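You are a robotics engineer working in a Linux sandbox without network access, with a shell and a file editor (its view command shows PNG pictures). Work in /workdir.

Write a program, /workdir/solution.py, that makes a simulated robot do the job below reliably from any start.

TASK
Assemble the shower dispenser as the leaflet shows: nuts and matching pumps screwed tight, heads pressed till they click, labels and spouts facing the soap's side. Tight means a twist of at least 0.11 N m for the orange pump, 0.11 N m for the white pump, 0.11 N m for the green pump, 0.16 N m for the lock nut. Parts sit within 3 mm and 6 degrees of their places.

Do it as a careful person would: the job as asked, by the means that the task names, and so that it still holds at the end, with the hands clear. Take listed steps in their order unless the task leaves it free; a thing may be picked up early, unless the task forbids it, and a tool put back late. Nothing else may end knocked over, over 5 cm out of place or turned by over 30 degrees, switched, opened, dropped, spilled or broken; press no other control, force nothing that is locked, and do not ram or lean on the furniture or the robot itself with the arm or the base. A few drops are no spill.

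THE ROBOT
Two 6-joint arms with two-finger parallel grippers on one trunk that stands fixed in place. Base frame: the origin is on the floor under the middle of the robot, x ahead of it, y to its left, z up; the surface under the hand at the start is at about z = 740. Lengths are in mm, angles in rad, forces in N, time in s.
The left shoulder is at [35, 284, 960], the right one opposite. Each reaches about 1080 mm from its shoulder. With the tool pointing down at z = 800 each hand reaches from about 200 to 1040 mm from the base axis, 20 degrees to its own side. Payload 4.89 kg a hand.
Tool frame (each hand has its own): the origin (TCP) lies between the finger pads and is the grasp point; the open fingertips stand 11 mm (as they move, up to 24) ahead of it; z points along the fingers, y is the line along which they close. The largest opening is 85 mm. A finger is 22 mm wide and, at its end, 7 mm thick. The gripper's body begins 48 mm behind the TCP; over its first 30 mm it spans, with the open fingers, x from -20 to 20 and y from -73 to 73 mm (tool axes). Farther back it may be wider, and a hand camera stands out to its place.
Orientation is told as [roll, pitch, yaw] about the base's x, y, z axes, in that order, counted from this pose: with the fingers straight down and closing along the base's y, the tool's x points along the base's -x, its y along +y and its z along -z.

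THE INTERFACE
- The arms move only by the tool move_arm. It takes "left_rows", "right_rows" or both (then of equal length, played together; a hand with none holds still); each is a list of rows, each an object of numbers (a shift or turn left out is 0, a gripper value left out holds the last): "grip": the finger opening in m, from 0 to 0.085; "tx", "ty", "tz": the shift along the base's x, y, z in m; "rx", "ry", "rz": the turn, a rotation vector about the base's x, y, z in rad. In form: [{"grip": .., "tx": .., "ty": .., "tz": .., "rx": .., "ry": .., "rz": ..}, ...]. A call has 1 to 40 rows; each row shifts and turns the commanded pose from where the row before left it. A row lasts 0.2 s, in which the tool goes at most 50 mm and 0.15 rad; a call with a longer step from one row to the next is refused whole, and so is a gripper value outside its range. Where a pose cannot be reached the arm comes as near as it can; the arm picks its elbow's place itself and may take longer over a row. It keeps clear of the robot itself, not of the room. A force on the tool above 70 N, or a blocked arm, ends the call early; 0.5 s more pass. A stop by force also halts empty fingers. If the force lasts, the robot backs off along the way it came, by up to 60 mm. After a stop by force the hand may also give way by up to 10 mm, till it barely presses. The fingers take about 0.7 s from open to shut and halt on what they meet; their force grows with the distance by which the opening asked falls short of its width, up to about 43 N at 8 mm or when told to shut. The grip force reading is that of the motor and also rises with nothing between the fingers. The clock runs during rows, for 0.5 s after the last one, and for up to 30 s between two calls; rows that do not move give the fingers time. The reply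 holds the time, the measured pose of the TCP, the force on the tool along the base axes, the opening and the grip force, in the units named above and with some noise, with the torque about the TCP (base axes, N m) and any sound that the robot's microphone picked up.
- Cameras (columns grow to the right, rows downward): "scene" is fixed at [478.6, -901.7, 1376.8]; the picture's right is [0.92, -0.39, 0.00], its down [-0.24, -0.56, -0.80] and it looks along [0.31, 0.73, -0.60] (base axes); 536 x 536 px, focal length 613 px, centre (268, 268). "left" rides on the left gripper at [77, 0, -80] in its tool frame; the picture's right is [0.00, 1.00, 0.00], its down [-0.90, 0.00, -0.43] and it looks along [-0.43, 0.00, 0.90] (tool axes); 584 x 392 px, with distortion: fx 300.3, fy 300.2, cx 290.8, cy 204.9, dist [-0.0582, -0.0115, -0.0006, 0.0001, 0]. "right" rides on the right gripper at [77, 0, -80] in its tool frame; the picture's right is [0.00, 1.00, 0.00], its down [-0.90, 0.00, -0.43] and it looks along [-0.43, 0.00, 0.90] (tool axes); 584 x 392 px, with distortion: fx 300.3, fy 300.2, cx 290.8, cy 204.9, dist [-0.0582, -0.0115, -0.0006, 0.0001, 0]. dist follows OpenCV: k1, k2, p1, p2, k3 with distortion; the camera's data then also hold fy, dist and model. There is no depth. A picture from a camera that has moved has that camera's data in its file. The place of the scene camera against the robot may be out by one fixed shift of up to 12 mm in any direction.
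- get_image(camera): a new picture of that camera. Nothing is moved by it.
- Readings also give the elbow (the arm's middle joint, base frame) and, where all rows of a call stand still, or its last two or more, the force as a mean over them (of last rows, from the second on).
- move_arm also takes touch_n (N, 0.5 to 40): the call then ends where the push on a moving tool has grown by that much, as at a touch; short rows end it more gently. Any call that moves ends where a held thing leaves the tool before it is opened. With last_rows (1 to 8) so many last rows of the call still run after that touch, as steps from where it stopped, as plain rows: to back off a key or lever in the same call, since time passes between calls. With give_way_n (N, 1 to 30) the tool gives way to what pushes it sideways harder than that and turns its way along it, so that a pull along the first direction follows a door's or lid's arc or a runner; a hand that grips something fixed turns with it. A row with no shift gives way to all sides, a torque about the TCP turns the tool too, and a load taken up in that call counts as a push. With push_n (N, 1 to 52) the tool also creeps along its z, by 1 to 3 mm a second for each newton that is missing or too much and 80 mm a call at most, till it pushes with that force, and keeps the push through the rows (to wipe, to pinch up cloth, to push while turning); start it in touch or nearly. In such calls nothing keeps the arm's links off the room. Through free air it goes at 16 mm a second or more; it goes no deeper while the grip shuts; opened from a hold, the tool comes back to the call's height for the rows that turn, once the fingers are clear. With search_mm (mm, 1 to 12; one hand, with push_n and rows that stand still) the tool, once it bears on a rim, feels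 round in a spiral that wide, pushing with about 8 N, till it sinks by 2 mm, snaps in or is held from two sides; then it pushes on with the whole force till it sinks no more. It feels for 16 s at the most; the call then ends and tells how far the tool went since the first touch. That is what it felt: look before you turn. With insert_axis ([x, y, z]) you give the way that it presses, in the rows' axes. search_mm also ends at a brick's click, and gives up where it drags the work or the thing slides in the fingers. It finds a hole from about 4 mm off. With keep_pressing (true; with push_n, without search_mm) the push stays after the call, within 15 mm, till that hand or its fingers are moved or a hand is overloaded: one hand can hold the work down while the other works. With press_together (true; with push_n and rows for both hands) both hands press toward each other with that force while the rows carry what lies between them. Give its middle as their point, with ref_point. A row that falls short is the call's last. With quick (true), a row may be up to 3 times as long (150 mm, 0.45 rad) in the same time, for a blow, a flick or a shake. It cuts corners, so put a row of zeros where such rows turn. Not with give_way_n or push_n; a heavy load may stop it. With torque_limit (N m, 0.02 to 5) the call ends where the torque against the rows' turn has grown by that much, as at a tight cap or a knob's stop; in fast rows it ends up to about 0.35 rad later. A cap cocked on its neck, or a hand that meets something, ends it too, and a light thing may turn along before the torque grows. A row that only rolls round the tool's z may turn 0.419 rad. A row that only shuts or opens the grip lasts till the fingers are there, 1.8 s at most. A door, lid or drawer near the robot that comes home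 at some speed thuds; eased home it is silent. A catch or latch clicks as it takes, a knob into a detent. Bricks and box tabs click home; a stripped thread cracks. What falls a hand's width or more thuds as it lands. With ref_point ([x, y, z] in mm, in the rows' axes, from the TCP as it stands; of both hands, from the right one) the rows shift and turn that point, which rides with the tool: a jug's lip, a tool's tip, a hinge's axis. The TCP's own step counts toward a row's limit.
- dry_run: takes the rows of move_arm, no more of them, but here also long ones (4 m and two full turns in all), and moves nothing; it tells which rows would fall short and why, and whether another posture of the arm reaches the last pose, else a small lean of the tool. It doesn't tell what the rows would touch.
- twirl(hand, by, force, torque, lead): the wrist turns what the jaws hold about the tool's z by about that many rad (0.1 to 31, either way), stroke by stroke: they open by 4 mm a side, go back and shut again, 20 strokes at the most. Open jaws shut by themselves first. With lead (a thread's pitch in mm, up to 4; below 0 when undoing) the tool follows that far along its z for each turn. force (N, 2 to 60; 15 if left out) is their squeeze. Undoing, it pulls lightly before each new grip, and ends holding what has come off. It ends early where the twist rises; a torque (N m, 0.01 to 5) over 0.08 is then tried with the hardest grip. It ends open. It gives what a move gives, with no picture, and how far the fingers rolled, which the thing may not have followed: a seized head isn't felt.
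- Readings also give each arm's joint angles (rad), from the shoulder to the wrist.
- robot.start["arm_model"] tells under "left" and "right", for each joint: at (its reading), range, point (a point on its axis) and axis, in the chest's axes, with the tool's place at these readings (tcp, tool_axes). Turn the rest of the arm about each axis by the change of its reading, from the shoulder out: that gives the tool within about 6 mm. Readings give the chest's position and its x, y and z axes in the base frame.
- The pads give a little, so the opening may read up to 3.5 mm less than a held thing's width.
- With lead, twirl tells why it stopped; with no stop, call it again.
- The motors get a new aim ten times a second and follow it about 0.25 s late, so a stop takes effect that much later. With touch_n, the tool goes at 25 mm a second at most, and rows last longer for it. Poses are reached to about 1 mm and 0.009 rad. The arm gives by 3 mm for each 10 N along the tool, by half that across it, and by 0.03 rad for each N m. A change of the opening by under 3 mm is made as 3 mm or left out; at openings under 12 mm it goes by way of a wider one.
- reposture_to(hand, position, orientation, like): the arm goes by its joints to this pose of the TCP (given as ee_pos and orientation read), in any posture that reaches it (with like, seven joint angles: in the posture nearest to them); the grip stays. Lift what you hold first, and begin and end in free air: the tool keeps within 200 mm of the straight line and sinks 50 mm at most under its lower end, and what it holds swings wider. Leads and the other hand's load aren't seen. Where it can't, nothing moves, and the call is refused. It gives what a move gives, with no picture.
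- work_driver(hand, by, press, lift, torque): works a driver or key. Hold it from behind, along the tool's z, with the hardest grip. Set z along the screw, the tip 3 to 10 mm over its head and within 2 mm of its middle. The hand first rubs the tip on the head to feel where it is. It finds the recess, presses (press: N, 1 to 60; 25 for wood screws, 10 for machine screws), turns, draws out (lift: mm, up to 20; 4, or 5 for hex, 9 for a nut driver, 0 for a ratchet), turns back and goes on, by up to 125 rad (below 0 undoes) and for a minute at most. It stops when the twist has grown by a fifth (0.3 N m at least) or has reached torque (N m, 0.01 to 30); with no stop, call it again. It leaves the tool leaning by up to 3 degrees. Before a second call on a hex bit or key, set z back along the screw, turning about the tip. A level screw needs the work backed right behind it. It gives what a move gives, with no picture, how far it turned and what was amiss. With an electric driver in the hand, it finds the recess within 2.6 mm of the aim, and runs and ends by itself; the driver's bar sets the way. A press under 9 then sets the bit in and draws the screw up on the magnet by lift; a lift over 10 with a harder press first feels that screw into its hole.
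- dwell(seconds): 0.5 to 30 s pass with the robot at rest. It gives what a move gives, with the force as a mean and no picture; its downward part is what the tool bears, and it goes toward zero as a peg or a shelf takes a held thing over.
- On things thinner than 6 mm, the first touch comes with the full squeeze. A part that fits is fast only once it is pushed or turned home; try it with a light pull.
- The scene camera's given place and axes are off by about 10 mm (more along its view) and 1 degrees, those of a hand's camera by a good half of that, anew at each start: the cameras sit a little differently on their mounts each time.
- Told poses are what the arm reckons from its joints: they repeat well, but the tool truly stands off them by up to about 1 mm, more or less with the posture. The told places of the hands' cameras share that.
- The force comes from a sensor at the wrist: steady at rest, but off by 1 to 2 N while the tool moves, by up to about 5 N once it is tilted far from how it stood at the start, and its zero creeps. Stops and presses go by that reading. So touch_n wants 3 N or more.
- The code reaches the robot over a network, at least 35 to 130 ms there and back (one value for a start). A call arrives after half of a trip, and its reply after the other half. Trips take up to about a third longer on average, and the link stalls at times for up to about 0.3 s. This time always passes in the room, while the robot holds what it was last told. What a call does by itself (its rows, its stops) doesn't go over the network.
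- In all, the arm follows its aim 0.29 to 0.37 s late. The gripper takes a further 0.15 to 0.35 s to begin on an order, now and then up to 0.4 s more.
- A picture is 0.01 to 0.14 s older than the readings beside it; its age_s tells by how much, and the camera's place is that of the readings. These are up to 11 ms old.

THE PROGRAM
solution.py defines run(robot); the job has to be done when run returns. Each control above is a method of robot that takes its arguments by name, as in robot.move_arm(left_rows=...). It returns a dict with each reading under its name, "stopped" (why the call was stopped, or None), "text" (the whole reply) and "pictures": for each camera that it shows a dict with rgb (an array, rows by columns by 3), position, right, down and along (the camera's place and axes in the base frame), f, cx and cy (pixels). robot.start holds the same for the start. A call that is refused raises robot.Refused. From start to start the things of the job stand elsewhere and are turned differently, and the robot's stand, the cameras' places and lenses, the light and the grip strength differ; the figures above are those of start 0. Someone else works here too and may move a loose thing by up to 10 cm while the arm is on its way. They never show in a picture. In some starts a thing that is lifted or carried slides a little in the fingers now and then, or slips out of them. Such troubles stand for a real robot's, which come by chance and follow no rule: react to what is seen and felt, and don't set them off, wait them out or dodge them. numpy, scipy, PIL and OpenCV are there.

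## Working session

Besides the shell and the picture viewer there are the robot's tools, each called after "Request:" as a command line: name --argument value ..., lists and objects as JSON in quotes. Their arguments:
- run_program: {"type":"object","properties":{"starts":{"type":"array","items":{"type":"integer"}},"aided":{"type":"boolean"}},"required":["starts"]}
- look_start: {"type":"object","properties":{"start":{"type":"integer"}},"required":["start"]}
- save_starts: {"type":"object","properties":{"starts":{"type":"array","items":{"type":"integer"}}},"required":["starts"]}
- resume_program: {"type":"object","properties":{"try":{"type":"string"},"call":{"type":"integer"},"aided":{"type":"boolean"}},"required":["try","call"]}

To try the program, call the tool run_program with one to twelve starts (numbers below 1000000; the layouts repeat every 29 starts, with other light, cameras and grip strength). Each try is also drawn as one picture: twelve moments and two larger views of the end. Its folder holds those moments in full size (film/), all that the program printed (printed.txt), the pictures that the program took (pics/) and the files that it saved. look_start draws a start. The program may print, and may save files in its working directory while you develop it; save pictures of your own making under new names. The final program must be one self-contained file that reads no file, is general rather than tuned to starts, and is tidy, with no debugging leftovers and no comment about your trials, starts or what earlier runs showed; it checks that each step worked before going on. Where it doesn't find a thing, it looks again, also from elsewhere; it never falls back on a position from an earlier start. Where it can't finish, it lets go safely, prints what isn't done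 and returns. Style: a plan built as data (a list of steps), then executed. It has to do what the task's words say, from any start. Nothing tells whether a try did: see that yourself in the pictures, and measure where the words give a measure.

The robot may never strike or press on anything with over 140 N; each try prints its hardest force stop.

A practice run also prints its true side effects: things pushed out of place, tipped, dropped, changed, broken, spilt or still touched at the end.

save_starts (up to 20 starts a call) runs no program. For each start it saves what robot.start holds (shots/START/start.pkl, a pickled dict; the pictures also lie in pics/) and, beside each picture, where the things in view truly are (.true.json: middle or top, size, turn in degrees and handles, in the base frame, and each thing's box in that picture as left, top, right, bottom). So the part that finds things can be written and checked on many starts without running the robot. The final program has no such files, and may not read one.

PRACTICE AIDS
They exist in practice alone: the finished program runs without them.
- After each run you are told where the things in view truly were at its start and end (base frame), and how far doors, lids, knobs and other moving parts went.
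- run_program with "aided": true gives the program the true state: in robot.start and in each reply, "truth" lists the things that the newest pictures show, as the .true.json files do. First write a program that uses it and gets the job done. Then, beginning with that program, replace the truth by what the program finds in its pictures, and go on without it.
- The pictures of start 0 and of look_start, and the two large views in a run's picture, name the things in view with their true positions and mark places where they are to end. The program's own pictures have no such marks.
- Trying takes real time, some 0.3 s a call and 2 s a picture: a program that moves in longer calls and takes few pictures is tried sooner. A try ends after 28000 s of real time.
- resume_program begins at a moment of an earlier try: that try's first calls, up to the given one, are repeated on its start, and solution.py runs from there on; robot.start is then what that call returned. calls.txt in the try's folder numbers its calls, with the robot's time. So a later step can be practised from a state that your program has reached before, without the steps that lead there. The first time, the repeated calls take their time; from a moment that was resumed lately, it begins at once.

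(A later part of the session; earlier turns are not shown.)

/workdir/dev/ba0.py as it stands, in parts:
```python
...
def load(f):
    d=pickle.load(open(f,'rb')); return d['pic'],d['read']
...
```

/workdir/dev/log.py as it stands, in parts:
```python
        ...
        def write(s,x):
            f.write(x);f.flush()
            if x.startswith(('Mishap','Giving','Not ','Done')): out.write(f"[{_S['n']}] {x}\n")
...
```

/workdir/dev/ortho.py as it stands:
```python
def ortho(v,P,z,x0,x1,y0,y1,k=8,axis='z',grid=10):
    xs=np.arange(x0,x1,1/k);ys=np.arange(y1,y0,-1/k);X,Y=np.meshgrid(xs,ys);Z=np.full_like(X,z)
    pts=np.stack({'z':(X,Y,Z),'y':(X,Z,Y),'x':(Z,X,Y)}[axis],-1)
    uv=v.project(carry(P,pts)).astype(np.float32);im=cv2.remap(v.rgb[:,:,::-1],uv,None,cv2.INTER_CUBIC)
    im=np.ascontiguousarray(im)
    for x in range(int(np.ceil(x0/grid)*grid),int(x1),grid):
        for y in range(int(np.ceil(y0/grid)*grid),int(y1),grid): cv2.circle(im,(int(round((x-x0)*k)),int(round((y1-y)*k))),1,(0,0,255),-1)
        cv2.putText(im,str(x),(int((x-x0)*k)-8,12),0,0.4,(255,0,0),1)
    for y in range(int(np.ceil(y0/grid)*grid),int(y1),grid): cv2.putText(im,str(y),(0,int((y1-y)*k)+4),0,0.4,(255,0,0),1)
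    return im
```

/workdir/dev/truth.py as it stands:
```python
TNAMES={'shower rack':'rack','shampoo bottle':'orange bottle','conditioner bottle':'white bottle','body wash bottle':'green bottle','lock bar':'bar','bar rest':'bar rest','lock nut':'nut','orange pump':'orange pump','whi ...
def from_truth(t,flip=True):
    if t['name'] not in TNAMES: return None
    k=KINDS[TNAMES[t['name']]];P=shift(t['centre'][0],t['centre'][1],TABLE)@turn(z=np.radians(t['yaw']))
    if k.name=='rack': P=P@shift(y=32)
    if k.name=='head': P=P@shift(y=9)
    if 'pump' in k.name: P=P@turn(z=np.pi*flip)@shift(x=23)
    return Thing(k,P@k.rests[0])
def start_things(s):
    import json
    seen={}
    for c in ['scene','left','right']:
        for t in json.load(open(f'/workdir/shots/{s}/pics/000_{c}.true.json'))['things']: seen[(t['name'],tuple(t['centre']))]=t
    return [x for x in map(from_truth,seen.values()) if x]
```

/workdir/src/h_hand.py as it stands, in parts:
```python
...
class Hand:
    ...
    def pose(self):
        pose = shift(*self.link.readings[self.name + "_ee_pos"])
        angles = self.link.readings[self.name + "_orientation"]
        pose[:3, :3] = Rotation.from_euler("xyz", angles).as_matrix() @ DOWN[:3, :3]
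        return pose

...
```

```bash
cd /workdir; cat dev/fall.py dev/x18.py dev/x19.py dev/dry2.py dev/drop.py dev/log.py; for s in 315 316 323 321; do echo == $s; grep -v "guess\|verify\|feel\|seen" runs/030_start$s/log.txt | grep -v "^[0-9]* found" | tail -30 | cut -c1-200; done
```

```text
exec(open('/workdir/dev/offline.py').read())
CASES={'029_start300':('orange bottle',(953,-73,766)),'029_start301':('green bottle',(951,-523,764)),'029_start302':('green bottle',(903,-369,764)),
'029_start303':('orange bottle',(784,-289,803)),'029_start304':('white bottle',(711,-133,779)),'029_start305':('orange bottle',(795,-92,809)),
'029_start306':('bar',(920,22,742)),'029_start307':('white bottle',(752,68,786)),'029_start308':('green bottle',(794,-138,809)),
'029_start310':('green bottle',(915,-306,803)),'029_start311':('green bottle',(795,-37,809)),
'027_start175':('white bottle',(794,-114,809)),'027_start183':('bar',(749,39,755)),'027_start189':('orange bottle',(731,-169,809)),'027_start196':('bar',(752,129,764))}
def case(name):
    """job with the world as known after the drop, and the tour's views"""
    run=R(name);log=open(run+'/log.txt').read().splitlines()
    import re
    k=next(i for i,l in enumerate(log) if 'left the tool' in l)
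    n0=int(next(re.match(r'\[(\d+)',l)[1] for l in log[k::-1] if l.startswith('[')))
    ns=sorted(int(f[-8:-4]) for f in glob.glob(run+'/v*.pkl'))
    last=lv(run,max(n for n in ns if n<=n0))
    V=[v for v in (lv(run,n) for n in [n for n in ns if n>n0][:30]) if v.opening>80][:24]
    sn=max(s for s in (int(f[-8:-4]) for f in glob.glob(run+'/s*.pkl')) if s<=n0)
    J=state(name,sn);W=J.world;kind=CASES[name][0]
    known=list(V[0].d["things"])
    for t in W.things:
        m=[i for i,(k,p) in enumerate(known) if k==t.kind.name and (k!=kind)]
        if t.kind.name==kind: t.pose=t.seat=None
        else: t.pose=known.pop(m[0])[1]
    for h in HANDS:
        own=[v for v in V if v.d['hand']==h];w=table_colour(own)
        for v in own: v.wood=w
    return J,V,W.named(kind)[0]
if __name__=='__main__':
    ims=[]
    for name in sys.argv[1:]:
        J,V,t=case(name);c=np.array(CASES[name][1],float);print(name,len(V))
        for v in nearest(V,c,[])[:3]:
            p=v.project(c);im=cv2.getRectSubPix(v.rgb,(300,220),tuple(map(float,p)))[::-1,::-1,::-1]
            ims.append(cv2.resize(im,None,fx=1.05,fy=1.05))
    sheet(ims)
exec(open('/workdir/dev/fall.py').read().replace("__name__=='__main__'","False"))
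def note(*w):
    if os.environ.get('V') or w[0] in('found','  tumble'): print('   ',*w)
for name in sys.argv[1:]:
    t0=time.time();J,V,t=case(name);c=np.array(CASES[name][1],float);W=J.world
    t.last=shift(*c[:2]+(50,-40),850);J.tour=lambda:list(V);J.look_at=lambda *a:[]
    J.survey()
    print(name[-3:],t.kind.name,f'{time.time()-t0:.0f}s',*(('err',(t.middle-c).round(),'axis',t.pose[:3,2]) if t.pose is not None else ['LOST']),flush=True)
    pickle.dump(dict(things=[(t.kind.name,t.pose,t.seat) for t in W.things],table=W.table,wall=W.wall,side=W.side,model=Rb(int(name[-3:])%29).start['arm_model']),open(R(name)+'/s9999.pkl','wb'))
exec(open('/workdir/dev/fall.py').read().replace("__name__=='__main__'","False"))
for r in sys.argv[1:]:
    J=state(r,9999);W=J.world;t=W.named(CASES[r][0])[0]
    c=taking_costs(W,J.hands,t)[0];print(r,np.isfinite(c).sum(1),len(free_spots(W,J.hands,t)))
    for h,g in list(zip(*np.unravel_index(np.argsort(c,None),c.shape)))[:8]:
        if np.isfinite(c[h,g]): G=t.kind.grasps[g];print('  ',h,g,c[h,g].round(1),'w',G.width,'at',G.pose[:3,3].round(),'dir',G.pose[:3,2],'tilt',tilts_of(t.pose@G.pose).round(2))
exec(open('/workdir/dev/dry.py').read().split('for r in sys.argv')[0])
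_note=note
def note(*w):
    _note(*w)
    if w[0]=='take': LOG[-1]+=f"({w[4]},{w[5]},w{w[7]:.0f})"
for r in sys.argv[1:]:
    t0=time.time();job=state(r,9999);LOG.clear()
    for h in job.hands: setpose(h,tool_pose(430,h.side*560,1120));h.aim=h.pose
    try:
        for step in PLAN[:4]:
            if not job.world.at(step.part,step.seat): getattr(job,step.action)(step)
    except Failed as f:
        LOG.append(f'FAILED {f}')
        if os.environ.get('V'): raise
    print(r[-3:],f'{time.time()-t0:.0f}s',' '.join(LOG),flush=True)

# practice only: lets a carried thing fall at a random moment
_D={'rows':0,'done':bool(RESUME),'rng':np.random.default_rng()}
_D['lift']=int(_D['rng'].choice(DROP_LIFTS));_D['at']=int(_D['rng'].integers(6,50));_D['loads']=[]
_rows=Hand.rows
def rows(self,rows,**o):
    if self.load and not _D['done'] and 'tx' in rows[0]:
        if self.load not in _D['loads']: _D['loads'].append(self.load)
        if len(_D['loads'])>=_D['lift']:
            k=_D['at']-_D['rows'];_D['rows']+=len(rows)
            if k<len(rows):
                _D['done']=True;k=max(k,0);rows=rows[:k+3];rows[k]={**rows[k],'grip':(self.load.grasp.width+6)/1000}
                _rows(self,rows,**o);self.aim=self.pose;note('DROP',self.load.thing.kind.name,self.pose[:3,3],_D['lift'],_D['at'])
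                print('Done: dropped',self.load.thing.kind.name,self.pose[:3,3].round())
                _rows(self,[{'tz':0.0}]*3);self.link.readings[self.name+'_gripper_width']=self.load.grasp.width-8
                raise Failed('the held thing left the tool')
    return _rows(self,rows,**o)
Hand.rows=rows
_call2=Link.call
def call(self,control,**a):
    r=_call2(self,control,**a)
    if control=='get_image' and r.get('truth'): pickle.dump(r['truth'],open(f"t{_S['n']:04d}.pkl",'wb'))
    return r
Link.call=call
class Stop(Exception): pass
if STOP_AFTER_TOUR:
    _tour=Lookout.tour
    def tour(self):
        if _D['done']:
            W=self.world
            pickle.dump(dict(things=[(t.kind.name,t.pose,t.seat) for t in W.things],mounts=[h.mount for h in self.hands],wall=W.wall,side=W.side,table=W.table,tours=self.tours,n=_S['n'],done=_S['done']-1,model=self.hands[0].link.readings['arm_model']),open(f"s{_S['n']:04d}.pkl",'wb'))
        v=_tour(self)
        if _D['done']: raise Stop
        return v
    Lookout.tour=tour
_run2=run
def run(robot):
    try: _run2(robot)
    except Stop: pass
_att2=Job.attempt
def attempt(self,*a):
    r=_att2(self,*a)
    if _D['done']: self.leave();print('Done: step finished');raise Stop
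    return r
Job.attempt=attempt

import pickle,time,os
np.set_printoptions(suppress=True,linewidth=200,precision=2,legacy='1.25')
RESUME=None
_S={'n':0}
def note(*w): print(f"[{_S['n']} {_S['job'].hands[0].link.readings['time_s']:.0f}s]",*w,flush=True)
_call=Link.call
def call(self,control,**a):
    _S['n']+=1
    r=_call(self,control,**a)
    if control not in('move_arm','get_image') or r.get('heard') or (r.get('stopped') and 'touch_n' not in a):
        h=a.get('hand') or [k for k in a if k.endswith('_rows')][0][:-5]
        note(control,{k:v for k,v in a.items() if not k.endswith('_rows')},'->',r[h+'_ee_pos'],r[h+'_orientation'],r[h+'_gripper_width'],{k:r[k] for k in ('heard','fingers rolled','strokes','stopped') if r.get(k)})
    if control=='get_image': self.pic=r['pictures'][a['camera']]
    return r
Link.call=call
_look=Hand.look
def look(self):
    v=_look(self);p=dict(self.link.pic);p['rgb']=cv2.imencode('.png',p['rgb'])[1]
    th=[(t.kind.name,t.pose) for t in _S['job'].world.placed()]+([(self.load.thing.kind.name,self.pose@self.load.hold)] if self.load else [])
    pickle.dump(dict(pic=p,tool=self.pose,opening=self.opening,mount=self.mount,hand=self.name,things=th),open(f"v{_S['n']:04d}.pkl",'wb'))
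    return v
Hand.look=look
_init=Lookout.__init__
def init(self,robot):
    global PLAN_FROM
    _S['job']=self
    if RESUME:
        st=pickle.load(open(RESUME,'rb'));robot.start.setdefault('arm_model',st['model']);_S['n']=st['n']
    _init(self,robot)
    if RESUME:
        self.world=World([Thing(KINDS[n],p,s) for n,p,s in st['things']],st['table'],st['wall'],st['side']);self.tours=st['tours'];_S['skip']=st['done']
        for h,m in zip(self.hands,st['mounts']): h.mount=m
        real=self.survey
        def once(): self.survey=real
        self.survey=once
Lookout.__init__=init
_attempt=Job.attempt
def attempt(self,action,*a):
    _S['done']=_S.get('done',0)+1
    if _S['done']<=_S.get('skip',0): return
    W=self.world
    pickle.dump(dict(things=[(t.kind.name,t.pose,t.seat) for t in W.things],mounts=[h.mount for h in self.hands],wall=W.wall,side=W.side,table=W.table,tours=self.tours,n=_S['n'],done=_S['done']-1,model=self.hands[0].link.readings['arm_model']),open(f"s{_S['n']:04d}.pkl",'wb'))
    note('=====',action.__name__,*a)
    return _attempt(self,action,*a)
Job.attempt=attempt
_run=run
def run(robot):
    import contextlib,sys
    class T:
        def write(s,x):
            f.write(x);f.flush()
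            if x.startswith(('Mishap','Giving','Not ','Done')): out.write(f"[{_S['n']}] {x}\n")
        def flush(s): pass
    out=sys.stdout;f=open('log.txt','w');t0=time.time()
    with contextlib.redirect_stdout(T()): _run(robot)
    print(f"calls {_S['n']}, real {time.time()-t0:.0f}s, cpu {time.process_time():.0f}s")
== 315
[58 147s] gripped soap 62.0 [-0.1  0.3  1.1] [-0.03 -0.39 -0.41]
[66 164s] ===== lay lay the orange bottle at x = -72 mm of the rack
[66 164s] take orange bottle right tilts 0.0 0.0 width 47.4 to [803. -21. 746.]
[70 174s] measure orange bottle 2 [ 0.11 -0.06  0.  ] [0. 0. 0.] 0.93
[73 179s] gripped orange bottle 46.4 [-0.3  0.1  0.4] [-0.05  0.17  0.04]
[79 193s] measure rack 2 [-0.5  -0.56  0.  ] [0. 0. 0.] 0.9
[81 201s] lowered [0.42 0.11 0.2 ]
[86 209s] measure rack 2 [0.4 0.2 0. ] [0. 0. 0.] 0.87
[86 209s] inspect orange bottle 2 [-0.15 -0.08  0.38] [0. 0. 0.] 0.88
[86 209s] ===== lay lay the white bottle at x = 0 mm of the rack
[86 209s] take white bottle right tilts 0.0 0.0 width 47.4 to [808. -94. 746.]
[90 217s] measure white bottle 2 [ 0.66 -0.46  0.  ] [0.   0.   0.02] 0.85
[93 222s] gripped white bottle 46.0 [-0.4  0.4  1.1] [-0.35 -0.26 -0.46]
[103 248s] take white bottle right tilts 0.0 0.0 width 47.4 to [808. -94. 746.]
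[107 254s] measure white bottle 2 [-0.12  0.14  0.  ] [0.   0.   0.01] 0.89
[110 260s] gripped white bottle 46.4 [ 0.7 -0.1  0.4] [-0.48 -0.04 -0.56]
[115 272s] DROP white bottle [ 813.6 -170.6  936. ] 4 44
Done: dropped white bottle [ 814. -171.  936.]
Mishap: the held thing left the tool
[171 377s]   tumble white bottle [ 815. -175.  789.] [-0.09  1.   -0.02] 0.92 [0.62, 0.25]
[171 377s] found white bottle (array([ 815.4, -174.8,  789.3]), -175)
[171 377s] label white bottle [  nan  1.25 -0.    0.23]
Mishap: there is no room for the hand
Mishap: there is no room for the hand
Mishap: there is no room for the hand
Mishap: there is no room for the hand
Mishap: there is no room for the hand
Mishap: there is no room for the hand
Mishap: there is no room for the hand
Giving up (too many mishaps). Not done: lay the white bottle at x = 0 mm of the rack; lay the green bottle at x = 72 mm of the rack; lay the bar at x = 0 mm of the rack; draw the white bottle at x = 0
== 316
[351 809s]   tumble white bottle [1008. -185.  763.] [0.   1.   0.03] 0.43 [0.48, 0.17]
[351 809s]   tumble white bottle [1008. -185.  763.] [0.   1.   0.03] 0.43 [0.48, 0.17]
[351 809s] found white bottle False
Mishap: no white bottle or no rack is in sight
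[401 932s]   tumble white bottle [1005. -201.  765.] [0.   1.   0.03] 0.47 [0.5, 0.17]
[401 932s]   tumble white bottle [1005. -201.  765.] [0.   1.   0.03] 0.47 [0.5, 0.17]
[451 1056s]   tumble white bottle [1007. -205.  764.] [0.   1.   0.02] 0.46 [0.46, 0.17]
[451 1056s]   tumble white bottle [1007. -205.  764.] [0.   1.   0.02] 0.46 [0.46, 0.17]
[451 1056s] found white bottle False
Mishap: no white bottle or no rack is in sight
[501 1178s]   tumble white bottle [1005. -184.  764.] [-0.01  1.    0.07] 0.45 [0.5, 0.17]
[501 1178s]   tumble white bottle [1005. -184.  764.] [-0.01  1.    0.07] 0.45 [0.5, 0.17]
[551 1302s]   tumble white bottle [1007. -213.  762.] [-0.    1.    0.04] 0.44 [0.48, 0.17]
[551 1302s]   tumble white bottle [1007. -213.  762.] [-0.    1.    0.04] 0.44 [0.48, 0.17]
[551 1302s] found white bottle False
Mishap: no white bottle or no rack is in sight
[601 1426s]   tumble white bottle [1013.  -67.  761.] [-0.08  0.99  0.06] 0.54 [0.6, 0.1]
[601 1426s]   tumble white bottle [1013.  -67.  761.] [-0.08  0.99  0.06] 0.54 [0.6, 0.1]
[601 1426s] found white bottle (array([ 980.7, -494.4,  771.6]), -163)
[604 1467s] label white bottle [-0.     nan -0.02 -0.1 ]
Mishap: there is no room for the hand
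[655 1558s]   tumble white bottle [807.  -9. 743.] [ 0.01 -0.05  1.  ] 0.35 [0.48, 0.48]
[655 1558s]   tumble white bottle [807.  -9. 743.] [ 0.01 -0.05  1.  ] 0.35 [0.48, 0.48]
[705 1682s]   tumble white bottle [803. -12. 744.] [0.05 0.04 1.  ] 0.38 [0.47, 0.6]
[705 1682s]   tumble white bottle [803. -12. 744.] [0.05 0.04 1.  ] 0.38 [0.47, 0.6]
[705 1682s] found white bottle (array([ 981.2, -495.7,  771.9]), 90)
[705 1682s] label white bottle [  nan -0.05 -0.11 -0.01]
Mishap: there is no room for the hand
Mishap: there is no room for the hand
Giving up (too many mishaps). Not done: lay the white bottle at x = 0 mm of the rack; lay the green bottle at x = 72 mm of the rack; lay the bar at x = 0 mm of the rack; draw the white bottle at x = 0
== 323
[50 95s] found head (array([876.2, -25.9, 740. ]), 165)
[50 95s] found head (array([890.8,  43.3, 740. ]), 71)
[50 95s] found orange pump (array([ 813.8, -384. ,  754.6]), 114)
[50 95s] found green pump (array([ 735.6, -384.1,  759.6]), -143)
[50 95s] found nut (array([876.2, -83.8, 740. ]), 3)
[50 95s] found nut (array([ 924.1, -303.9,  740. ]), 0)
[50 95s] found white pump (array([ 889.1, -298.8,  754.2]), -46)
[50 95s] ===== make_room
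[50 95s] ===== lay lay the orange bottle at x = -72 mm of the rack
[50 95s] take orange bottle right tilts 0.0 0.0 width 47.4 to [795. -43. 746.]
[55 140s] measure orange bottle 2 [0.26 0.05 0.  ] [ 0.    0.   -0.01] 0.98
[58 145s] gripped orange bottle 45.9 [-0.3  0.1  1.7] [-0.04  0.43 -0.26]
[64 157s] measure rack 2 [-0.12 -0.52  0.  ] [0. 0. 0.] 0.84
[66 165s] lowered [0.31 0.05 0.1 ]
[71 173s] measure rack 2 [ 0.14 -0.04  0.  ] [ 0.  0. -0.] 0.86
[71 173s] inspect orange bottle 2 [-0.31 -0.85  0.43] [0. 0. 0.] 0.92
[71 173s] ===== lay lay the white bottle at x = 0 mm of the rack
[71 173s] take white bottle right tilts 0.0 0.0 width 47.4 to [ 795. -116.  746.]
[75 182s] measure white bottle 2 [ 0.45 -0.33  0.  ] [0.   0.   0.01] 0.87
[78 187s] gripped white bottle 45.9 [-0.2 -0.1  0.4] [ 0.26  0.35 -0.76]
[83 200s] DROP white bottle [ 795.5 -116.2  935.6] 2 41
Done: dropped white bottle [ 796. -116.  936.]
Mishap: the held thing left the tool
[139 304s]   tumble white bottle [1006. -132.  828.] [-0.   -0.96 -0.29] 0.4 [0.62, 0.08]
[139 304s]   tumble white bottle [1006. -132.  828.] [-0.   -0.96 -0.29] 0.4 [0.62, 0.08]
[139 304s] found white bottle (array([ 588.4, -598.4,  767.6]), 97)
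[142 344s] label white bottle [0.1   nan 0.05 0.01]
[142 344s] take white bottle right tilts 0.78 0.79 width 47.4 to [726.  59. 740.]
[147 361s] measure white bottle 2 [-4.08 -5.63  2.15] [ 0.04 -0.01 -0.02] 0.17
Mishap: the white bottle is not where it was
== 321
[121 278s] measure rack 2 [-0.1   0.43  0.  ] [0. 0. 0.] 0.88
[123 282s] DROP bar [795.4 -65.3 901.2] 4 36
Done: dropped bar [795. -65. 901.]
Mishap: the held thing left the tool
[179 385s]   tumble bar [ 768. -137.  772.] [-0.96 -0.   -0.26] 0.59 [0.48, 0.19]
[179 385s]   tumble bar [ 768. -137.  772.] [-0.96 -0.   -0.26] 0.59 [0.48, 0.19]
[229 508s]   tumble bar [789. -85. 863.] [ 0.7   0.   -0.71] 0.65 [0.47, 0.16]
[229 508s]   tumble bar [789. -85. 863.] [ 0.7   0.   -0.71] 0.65 [0.47, 0.16]
[229 508s] found bar False
Mishap: no bar or no rack is in sight
[279 630s]   tumble bar [ 824. -122.  827.] [-0.96 -0.04 -0.27] 0.63 [0.45, 0.19]
[279 630s]   tumble bar [ 824. -122.  827.] [-0.96 -0.04 -0.27] 0.63 [0.45, 0.19]
[329 751s]   tumble bar [ 805. -161.  864.] [0.94 0.   0.35] 0.46 [0.45, 0.17]
[329 751s]   tumble bar [ 805. -161.  864.] [0.94 0.   0.35] 0.46 [0.45, 0.17]
[329 751s] found bar False
Mishap: no bar or no rack is in sight
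[379 874s]   tumble bar [ 763. -113.  766.] [ 0.98 -0.    0.18] 0.68 [0.49, 0.18]
[379 874s]   tumble bar [ 763. -113.  766.] [ 0.98 -0.    0.18] 0.68 [0.49, 0.18]
[429 996s]   tumble bar [767. -78. 774.] [-0.98 -0.01 -0.19] 0.73 [0.48, 0.16]
[429 996s]   tumble bar [767. -78. 774.] [-0.98 -0.01 -0.19] 0.73 [0.48, 0.16]
[429 996s] found bar (array([767.3, -78.5, 773.6]), 89)
Mishap: there is no room for the hand
[479 1119s]   tumble bar [836. -91. 788.] [-1.   -0.02 -0.08] 0.7 [0.52, 0.57]
[479 1119s]   tumble bar [836. -91. 788.] [-1.   -0.02 -0.08] 0.7 [0.52, 0.57]
[479 1119s] found bar (array([836.3, -91. , 788.3]), -89)
Mishap: there is no room for the hand
Mishap: there is no room for the hand
Mishap: there is no room for the hand
Mishap: there is no room for the hand
Giving up (too many mishaps). Not done: lay the bar at x = 0 mm of the rack; draw the white bottle at x = 0 mm of the rack; screw the nut at x = -126 mm of the rack; screw the nut at x = 126 mm of the
```

```bash
cd /workdir; export OMP_NUM_THREADS=1 OPENBLAS_NUM_THREADS=1; python - <<'E'
s=open('dev/fall.py').read()
s=s.replace("'027_start175':","'030_start315':('white bottle',(810,-112,786)),'030_start316':('white bottle',(807,-24,784)),'030_start323':('white bottle',(795,-137,786)),'030_start321':('bar',(795,-66,849)),\n'027_start175':")
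s=s.replace("if 'left the tool' in l)","if 'left the tool' in l or 'slipped out' in l)")
open('dev/fall.py','w').write(s)
E
python dev/fall.py 030_start315 030_start316 030_start323 030_start321; cat dev/offline.py; cat dev/both.sh
```

```text
030_start315 24
exec(open('/workdir/dev/common.py').read());exec(src(*'abcdefghijklm'))
exec(open('/workdir/dev/ortho.py').read());exec(open('/workdir/dev/truth.py').read())
np.set_printoptions(suppress=True,linewidth=170,precision=2)
class Rb:
    def __init__(s,n=0): s.start=pickle.load(open(f'/workdir/shots/{n}/start.pkl','rb'))
def survey_data(run):
    d=pickle.load(open(run+'/data.pkl','rb'));V=[]
    cache=run+'/mounts.pkl';M=pickle.load(open(cache,'rb')) if os.path.exists(cache) else {}
    for h in HANDS:
        ss=[s for s in d['store'] if s['hand']==h]
        vs=[View({**s['pic'],'rgb':cv2.imdecode(s['pic']['rgb'],1)},s['tool'],s['opening'],np.eye(4)) for s in ss]
        if h not in M: M[h]=calibrate(vs)
        for v in vs: v.remount(M[h]);v.hand=h
        w=table_colour(vs)
        for v in vs: v.wood=w
        V+=vs
    pickle.dump(M,open(cache,'wb'))
    T=d['things'];return V,list(T.values() if isinstance(T,dict) else T)
def saved_world(run):
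    st=pickle.load(open(run+'/world.pkl','rb'))
    W=World([Thing(KINDS[k],p,s) for k,p,s in st['things']],st['table'],st['wall'])
    b=W.named('bar')[0];W.things.append(Thing(KINDS['bar rest'],shift(*b.pose[:2,3],TABLE)@turn(z=yaw_of(b.pose))))
    return W
def R(x): return glob.glob(f'/workdir/runs/{x}*')[0]
def lv(run,n):
    d=pickle.load(open(f'{run}/v{int(n):04d}.pkl','rb'));v=View({**d['pic'],'rgb':cv2.imdecode(d['pic']['rgb'],1)},d['tool'],d['opening'],d['mount']);v.d=d
    v.items=[(KINDS[k].shape,p) for k,p in d['things']];v.names=[k for k,p in d['things']]
    return v
def state(run,n):
    st=pickle.load(open(f'{R(run)}/s{n:04d}.pkl','rb'));rb=Rb();rb.start['arm_model']=st['model'];J=Job(rb)
    J.world=World([Thing(KINDS[k],p,s) for k,p,s in st['things']],st['table'],st['wall'],st['side']);return J
#!/bin/bash
export OMP_NUM_THREADS=1 OPENBLAS_NUM_THREADS=1; cd /workdir
python $1 029_start30{0,1,2,3,4,5,6,7} > /tmp/a.txt 2>&1 &  python $1 029_start308 029_start31{0,1} 027_start1{75,83,89,96} > /tmp/b.txt 2>&1; wait; cat /tmp/a.txt /tmp/b.txtTraceback (most recent call last):
  File "/workdir/dev/fall.py", line 31, in <module>
    J,V,t=case(name);c=np.array(CASES[name][1],float);print(name,len(V))
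          ~~~~^^^^^^
  File "/workdir/dev/fall.py", line 23, in case
    else: t.pose=known.pop(m[0])[1]
                           ~^^^
IndexError: list index out of range
```

View /workdir/pics/m.png

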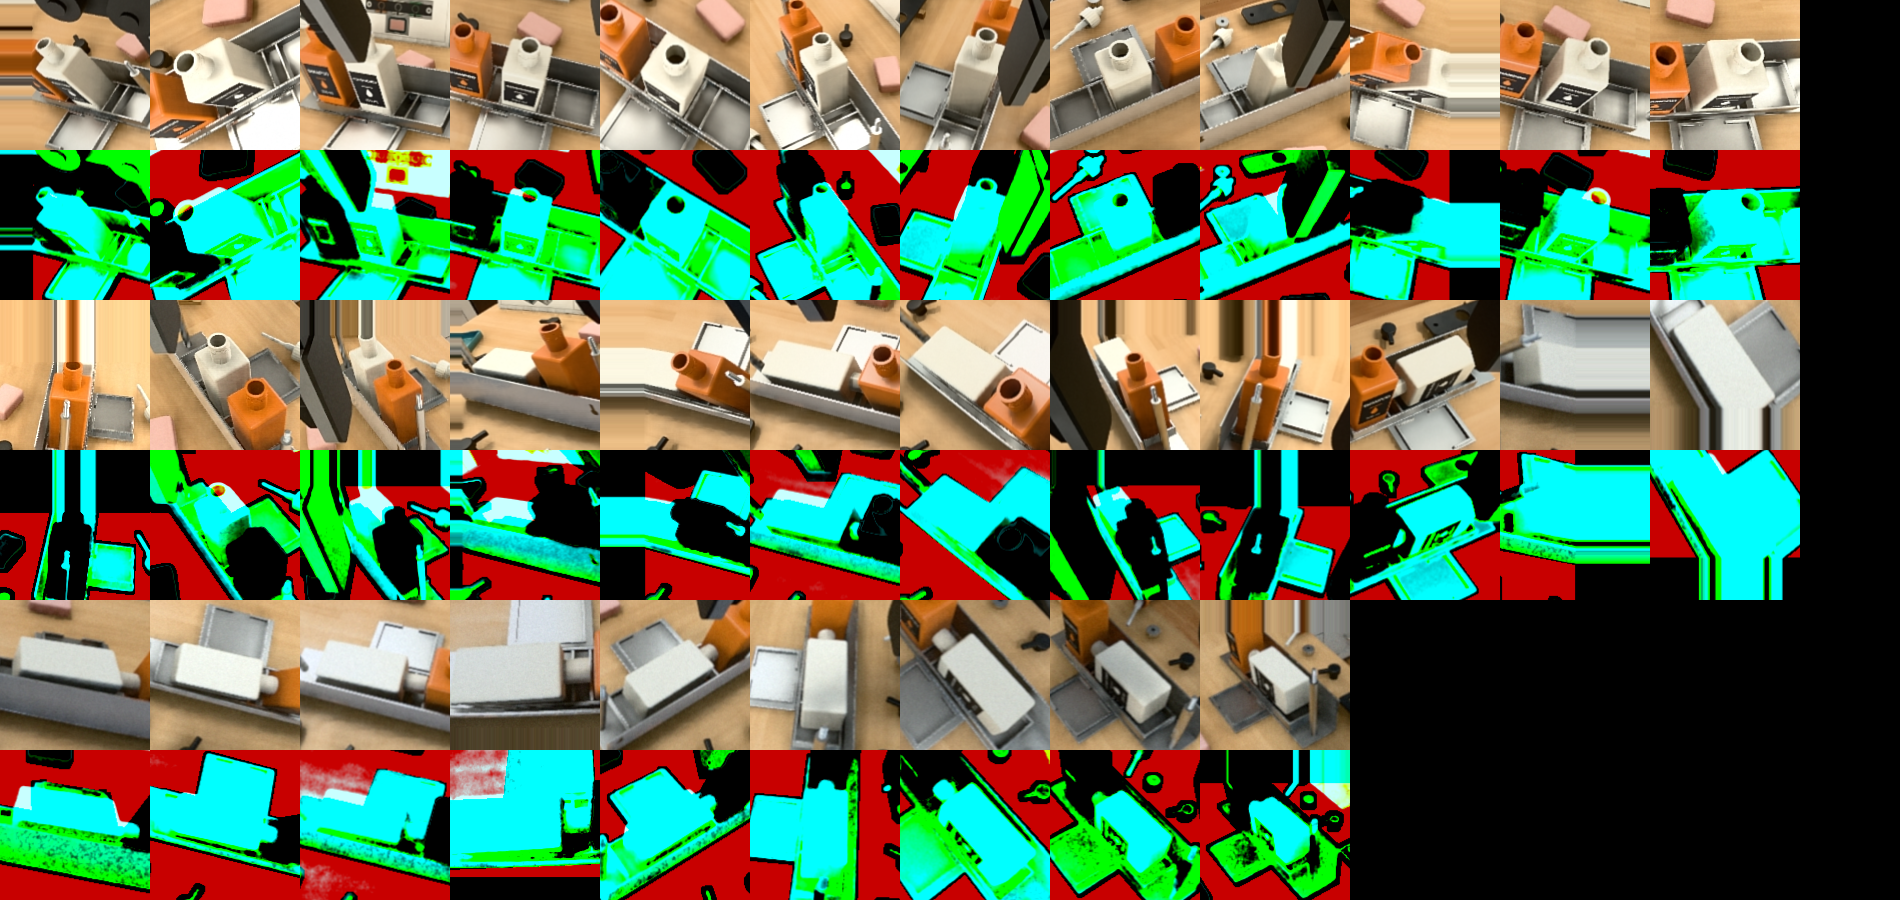

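```bash
cd /workdir; export OMP_NUM_THREADS=1 OPENBLAS_NUM_THREADS=1; grep -v "guess\|feel\|seen" runs/030_start316/log.txt | sed -n 17,75p | cut -c1-200
```

```text
[50 95s] found nut (array([ 906.8, -200.3,  740. ]), 2)
[50 95s] found nut (array([ 658.2, -134.1,  740. ]), 0)
[50 95s] found white pump (array([640.9,  34.5, 754. ]), -96)
[50 95s] ===== make_room
[50 95s] ===== lay lay the orange bottle at x = -72 mm of the rack
[50 95s] take orange bottle left tilts 0.52 0.52 width 47.4 to [815.  63. 746.]
[54 133s] measure orange bottle 2 [-0.61  1.22  0.  ] [0.   0.   0.01] 0.76
[57 138s] gripped orange bottle 46.0 [ 0.8  0.7 -1.9] [ 0.15  0.16 -0.28]
[60 145s] move_arm {} -> [816.1, 66.9, 943.0] [0.0, -0.526, -1.656] 37.2 {'stopped': 'stopped in row 21 (left hand): the held thing left the tool; the commanded pose is now the measured one'}
Mishap: the orange bottle slipped out of the fingers
[112 242s] verify rack [ 0.  -0.1  0. ] 0.78
[112 242s] verify bar [0.  0.1 0. ] 0.95
[112 242s] verify green bottle [0.2 0.1 0. ] 0.85
[112 242s] verify white bottle [ 0.3 -0.1  0. ] 0.91
[112 242s] verify dish [-0.2  0.2  0. ] 0.81
[112 242s] verify soap [-0.   0.1  0. ] 0.79
[112 242s] verify holder [-0.4 -0.1  0. ] 0.64
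[112 242s] verify head [-0.1 -0.1  0. ] 0.92
[112 242s] verify head [-0.  -0.1  0. ] 0.92
[112 242s] verify head [0.2 0.1 0. ] 0.91
[112 242s] verify orange pump [0.1 0.1 0.3] 0.83
[112 242s] verify green pump [ 0.1  0.  -0.6] 0.87
[112 242s] verify nut [-0.   0.1  0. ] 0.99
[112 242s] verify nut [ 0.  -0.2  0. ] 0.99
[112 242s] verify white pump [ 0.   0.  -0.3] 0.83
[112 242s]   tumble orange bottle [815.  62. 745.] [0.01 0.   1.  ] 0.84 [0.44, 0.46]
[112 242s] found orange bottle (array([815.5,  61.9, 745.1]), -96)
[112 242s] label orange bottle [1.18 0.12 0.71 0.18]
[112 242s] take orange bottle right tilts 0.01 0.0 width 47.4 to [815.  63. 746.]
[117 278s] measure orange bottle 2 [-0.55 -0.83  1.08] [-0.01  0.    0.01] 0.9
[120 283s] gripped orange bottle 46.0 [0.3 0.3 0. ] [-0.07 -0.38 -0.78]
[126 293s] measure rack 2 [-0.09 -0.21  0.  ] [ 0.  0. -0.] 0.86
[128 300s] lowered [ 0.   -0.48  0.27]
[133 308s] measure rack 2 [0.29 0.11 0.  ] [ 0.  0. -0.] 0.82
[133 308s] inspect orange bottle 2 [ 0.09 -0.41  0.63] [-0.    0.01  0.01] 0.91
[133 308s] ===== lay lay the white bottle at x = 0 mm of the rack
[133 308s] take white bottle right tilts 0.0 0.0 width 47.4 to [809.  -9. 746.]
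[137 317s] measure white bottle 2 [ 0.01 -0.08  0.  ] [ 0.  0. -0.] 0.83
[140 322s] gripped white bottle 46.0 [-0.5  0.6  1.2] [ 0.14 -0.1   0.04]
[145 334s] DROP white bottle [803.8 -86.  900.1] 3 43
Done: dropped white bottle [804. -86. 900.]
Mishap: the held thing left the tool
[201 439s] verify rack [-0.   0.2  0. ] 0.68
[201 439s] verify bar [ 0.1 -0.1  0. ] 0.95
[201 439s] verify green bottle [ 0.1 -0.1  0. ] 0.79
[201 439s] verify white bottle [0. 1. 0.] 0.16
[201 439s] verify dish [ 0.3 -0.3  0. ] 0.71
[201 439s] verify soap [ 0.1 -0.2  0. ] 0.89
[201 439s] verify holder [-0.1 -0.2  0. ] 0.65
[201 439s] verify head [ 0.2 -0.1  0. ] 0.92
[201 439s] verify head [0.1 0.1 0. ] 0.96
[201 439s] verify head [-0.1  0.1  0. ] 0.94
[201 439s] verify orange pump [-0.2 -0.1  0.1] 0.89
[201 439s] verify green pump [-0.   0.1  0.3] 0.88
[201 439s] verify nut [0.1 0.3 0. ] 1.0
[201 439s] verify nut [0.1 0.2 0. ] 0.98
[201 439s] verify white pump [ 0.2 -0.1  0.6] 0.83
[201 439s]   tumble white bottle [1004. -191.  766.] [0.01 1.   0.01] 0.53 [0.53, 0.16]
[201 439s]   tumble white bottle [1004. -191.  766.] [0.01 1.   0.01] 0.53 [0.53, 0.16]
```

```bash
cd /workdir; export OMP_NUM_THREADS=1 OPENBLAS_NUM_THREADS=1; python - <<'E'
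s=open('dev/fall.py').read()
s=s.replace("k=next(i for i,l in enumerate(log) if 'left the tool' in l or 'slipped out' in l)","k=next((i for i,l in enumerate(log) if 'DROP' in l and name[:3]=='030'),None) or next(i for i,l in enumerate(log) if 'left the tool' in l)")
open('dev/fall.py','w').write(s)
s=open('dev/drop.py').read()
s=s.replace("self.link.readings[self.name+'_gripper_width']=self.load.grasp.width-8","self.load.thing.last,self.load=self.pose@self.load.hold,None")
open('dev/drop.py','w').write(s)
E
python dev/fall.py 030_start315 030_start316 030_start323 030_start321
```

```text
030_start315 24
030_start316 24
030_start323 24
030_start321 24
```

View /workdir/pics/m.png

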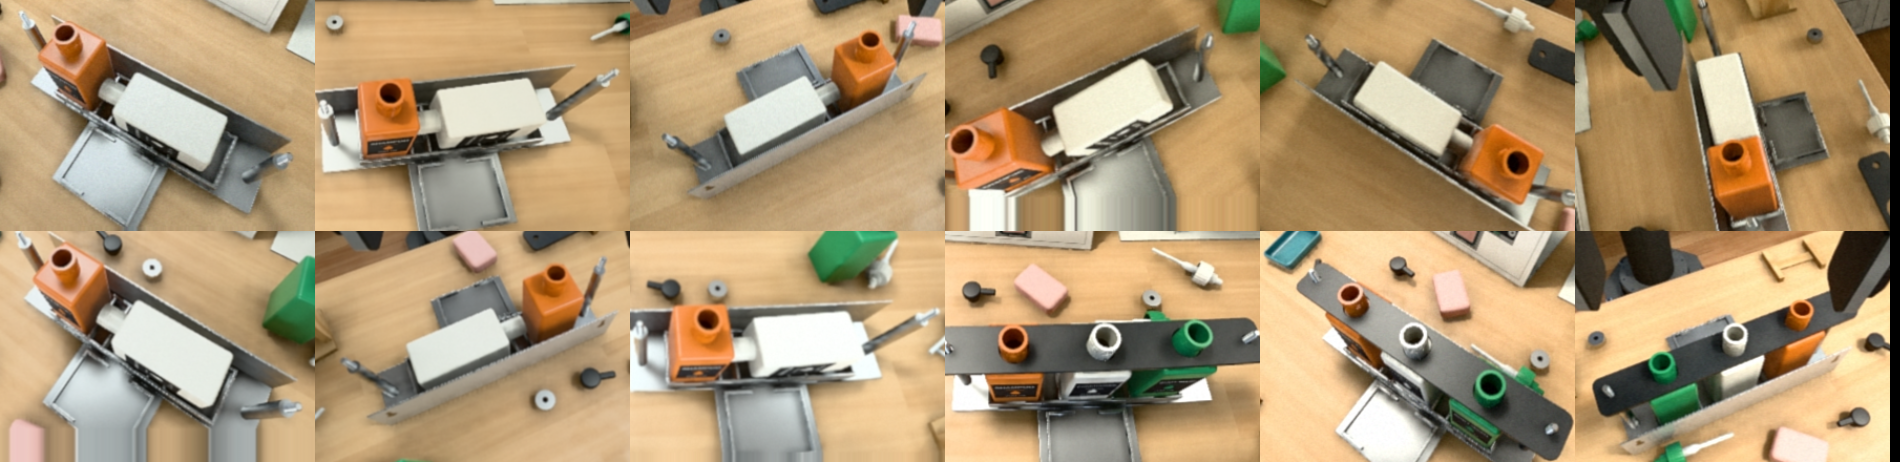

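```bash
cd /workdir; export OMP_NUM_THREADS=1 OPENBLAS_NUM_THREADS=1; (python dev/x18.py 030_start315 030_start316 > /tmp/a.txt 2>&1 & python dev/x18.py 030_start323 030_start321 > /tmp/b.txt 2>&1; wait; cat /tmp/a.txt /tmp/b.txt); grep "verify\|tumble\|guess" runs/030_start321/log.txt | sed -n 60,110p | cut -c1-150
```

```text
      tumble white bottle [ 815. -175.  789.] [-0.09  1.   -0.02] 0.91 [0.62, 0.3]
    found white bottle (array([ 815.4, -174.8,  789.4]), -175)
315 white bottle 19s err [-1. -0.  2.] axis [-0.09  1.   -0.02]
      tumble white bottle [1007. -240.  765.] [-0.01  1.    0.01] 0.44 [0.53, 0.32]
      tumble white bottle [1007. -240.  765.] [-0.01  1.    0.01] 0.44 [0.53, 0.32]
      tumble white bottle [1005. -219.  767.] [ 0.    1.   -0.02] 0.49 [0.49, 0.33]
      tumble white bottle [1005. -219.  767.] [ 0.    1.   -0.02] 0.49 [0.49, 0.33]
    found white bottle False
316 white bottle 88s LOST
      tumble white bottle [1014.    4.  768.] [0.02 1.   0.03] 0.53 [0.62, 0.25]
      tumble white bottle [1014.    4.  768.] [0.02 1.   0.03] 0.53 [0.62, 0.25]
    found white bottle (array([ 588.4, -598.4,  767.6]), 97)
323 white bottle 35s err [-270. -461.  -18.] axis [-1.    0.01  0.  ]
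      tumble bar [769. -75. 805.] [-0.97  0.11 -0.2 ] 0.58 [0.48, 0.32]
      tumble bar [769. -75. 805.] [-0.97  0.11 -0.2 ] 0.58 [0.48, 0.32]
      tumble bar [1021.   33.  813.] [-0.88  0.09 -0.46] 0.69 [0.54, 0.32]
      tumble bar [1021.   33.  813.] [-0.88  0.09 -0.46] 0.69 [0.54, 0.32]
    found bar False
321 bar 74s LOST
[179 385s]   guess bar [ 576. -597.  740.] 0.22 0.45
[179 385s]   guess bar [ 576. -579.  740.] 0.22 0.46
[179 385s]   guess bar [ 578. -598.  752.] 0.21 0.44
[179 385s]   guess bar [ 577. -574.  752.] 0.2 0.41
[179 385s]   guess bar [ 576. -563.  740.] 0.2 0.45
[179 385s]   guess bar [ 576. -542.  740.] 0.19 0.48
[179 385s]   guess bar [ 577. -560.  752.] 0.18 0.42
[179 385s]   guess bar [ 577. -536.  752.] 0.17 0.39
[179 385s]   guess bar [ 576. -532.  740.] 0.16 0.47
[179 385s]   guess bar [ 576. -594.  740.] 0.15 0.47
[179 385s]   guess bar [ 584. -579.  752.] 0.15 0.32
[179 385s]   guess bar [ 577. -529.  752.] 0.15 0.42
[179 385s]   tumble bar [ 768. -137.  772.] [-0.96 -0.   -0.26] 0.59 [0.48, 0.19]
[229 508s]   guess bar [ 578. -598.  752.] 0.17 0.34
[229 508s]   guess bar [ 575. -599.  740.] 0.17 0.47
[229 508s]   guess bar [ 575. -579.  740.] 0.16 0.45
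[229 508s]   guess bar [ 578. -573.  752.] 0.16 0.36
[229 508s]   guess bar [ 577. -564.  752.] 0.16 0.38
[229 508s]   guess bar [ 576. -563.  740.] 0.16 0.45
[229 508s]   guess bar [ 576. -549.  740.] 0.15 0.47
[229 508s]   guess bar [ 577. -548.  752.] 0.15 0.36
[229 508s]   guess bar [ 577. -536.  752.] 0.13 0.37
[229 508s]   guess bar [ 576. -537.  740.] 0.13 0.45
[229 508s]   guess bar [ 576. -519.  740.] 0.12 0.4
[229 508s]   guess bar [ 572. -521.  752.] 0.12 0.42
[229 508s]   tumble bar [789. -85. 863.] [ 0.7   0.   -0.71] 0.65 [0.47, 0.16]
[229 508s]   guess bar [ 578. -598.  752.] 0.17 0.34
[229 508s]   guess bar [ 575. -599.  740.] 0.17 0.47
[229 508s]   guess bar [ 575. -579.  740.] 0.16 0.45
[229 508s]   guess bar [ 578. -573.  752.] 0.16 0.36
[229 508s]   guess bar [ 577. -564.  752.] 0.16 0.38
[229 508s]   guess bar [ 576. -563.  740.] 0.16 0.45
[229 508s]   guess bar [ 576. -549.  740.] 0.15 0.47
[229 508s]   guess bar [ 577. -548.  752.] 0.15 0.36
[229 508s]   guess bar [ 577. -536.  752.] 0.13 0.37
[229 508s]   guess bar [ 576. -537.  740.] 0.13 0.45
[229 508s]   guess bar [ 576. -519.  740.] 0.12 0.4
[229 508s]   guess bar [ 572. -521.  752.] 0.12 0.42
[229 508s]   tumble bar [789. -85. 863.] [ 0.7   0.   -0.71] 0.65 [0.47, 0.16]
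[279 630s] verify rack [ 0.  -0.1  0. ] 0.69
[279 630s] verify dish [-0.1 -0.1  0. ] 0.81
[279 630s] verify soap [-0.2  0.1  0. ] 0.81
[279 630s] verify holder [ 0.  -0.1  0. ] 0.71
[279 630s] verify head [ 0.1 -0.3  0. ] 0.99
[279 630s] verify head [-0.1 -0.1  0. ] 0.93
[279 630s] verify head [-0.  -0.2  0. ] 0.97
[279 630s] verify orange pump [-0.2 -0.1 -0. ] 0.89
[279 630s] verify green pump [-0.1  0.2  0. ] 0.9
[279 630s] verify nut [-0.2  0.1  0. ] 0.99
[279 630s] verify nut [0.1 0.3 0. ] 0.99
[279 630s] verify white pump [-0.2  0.   0.4] 0.89
```

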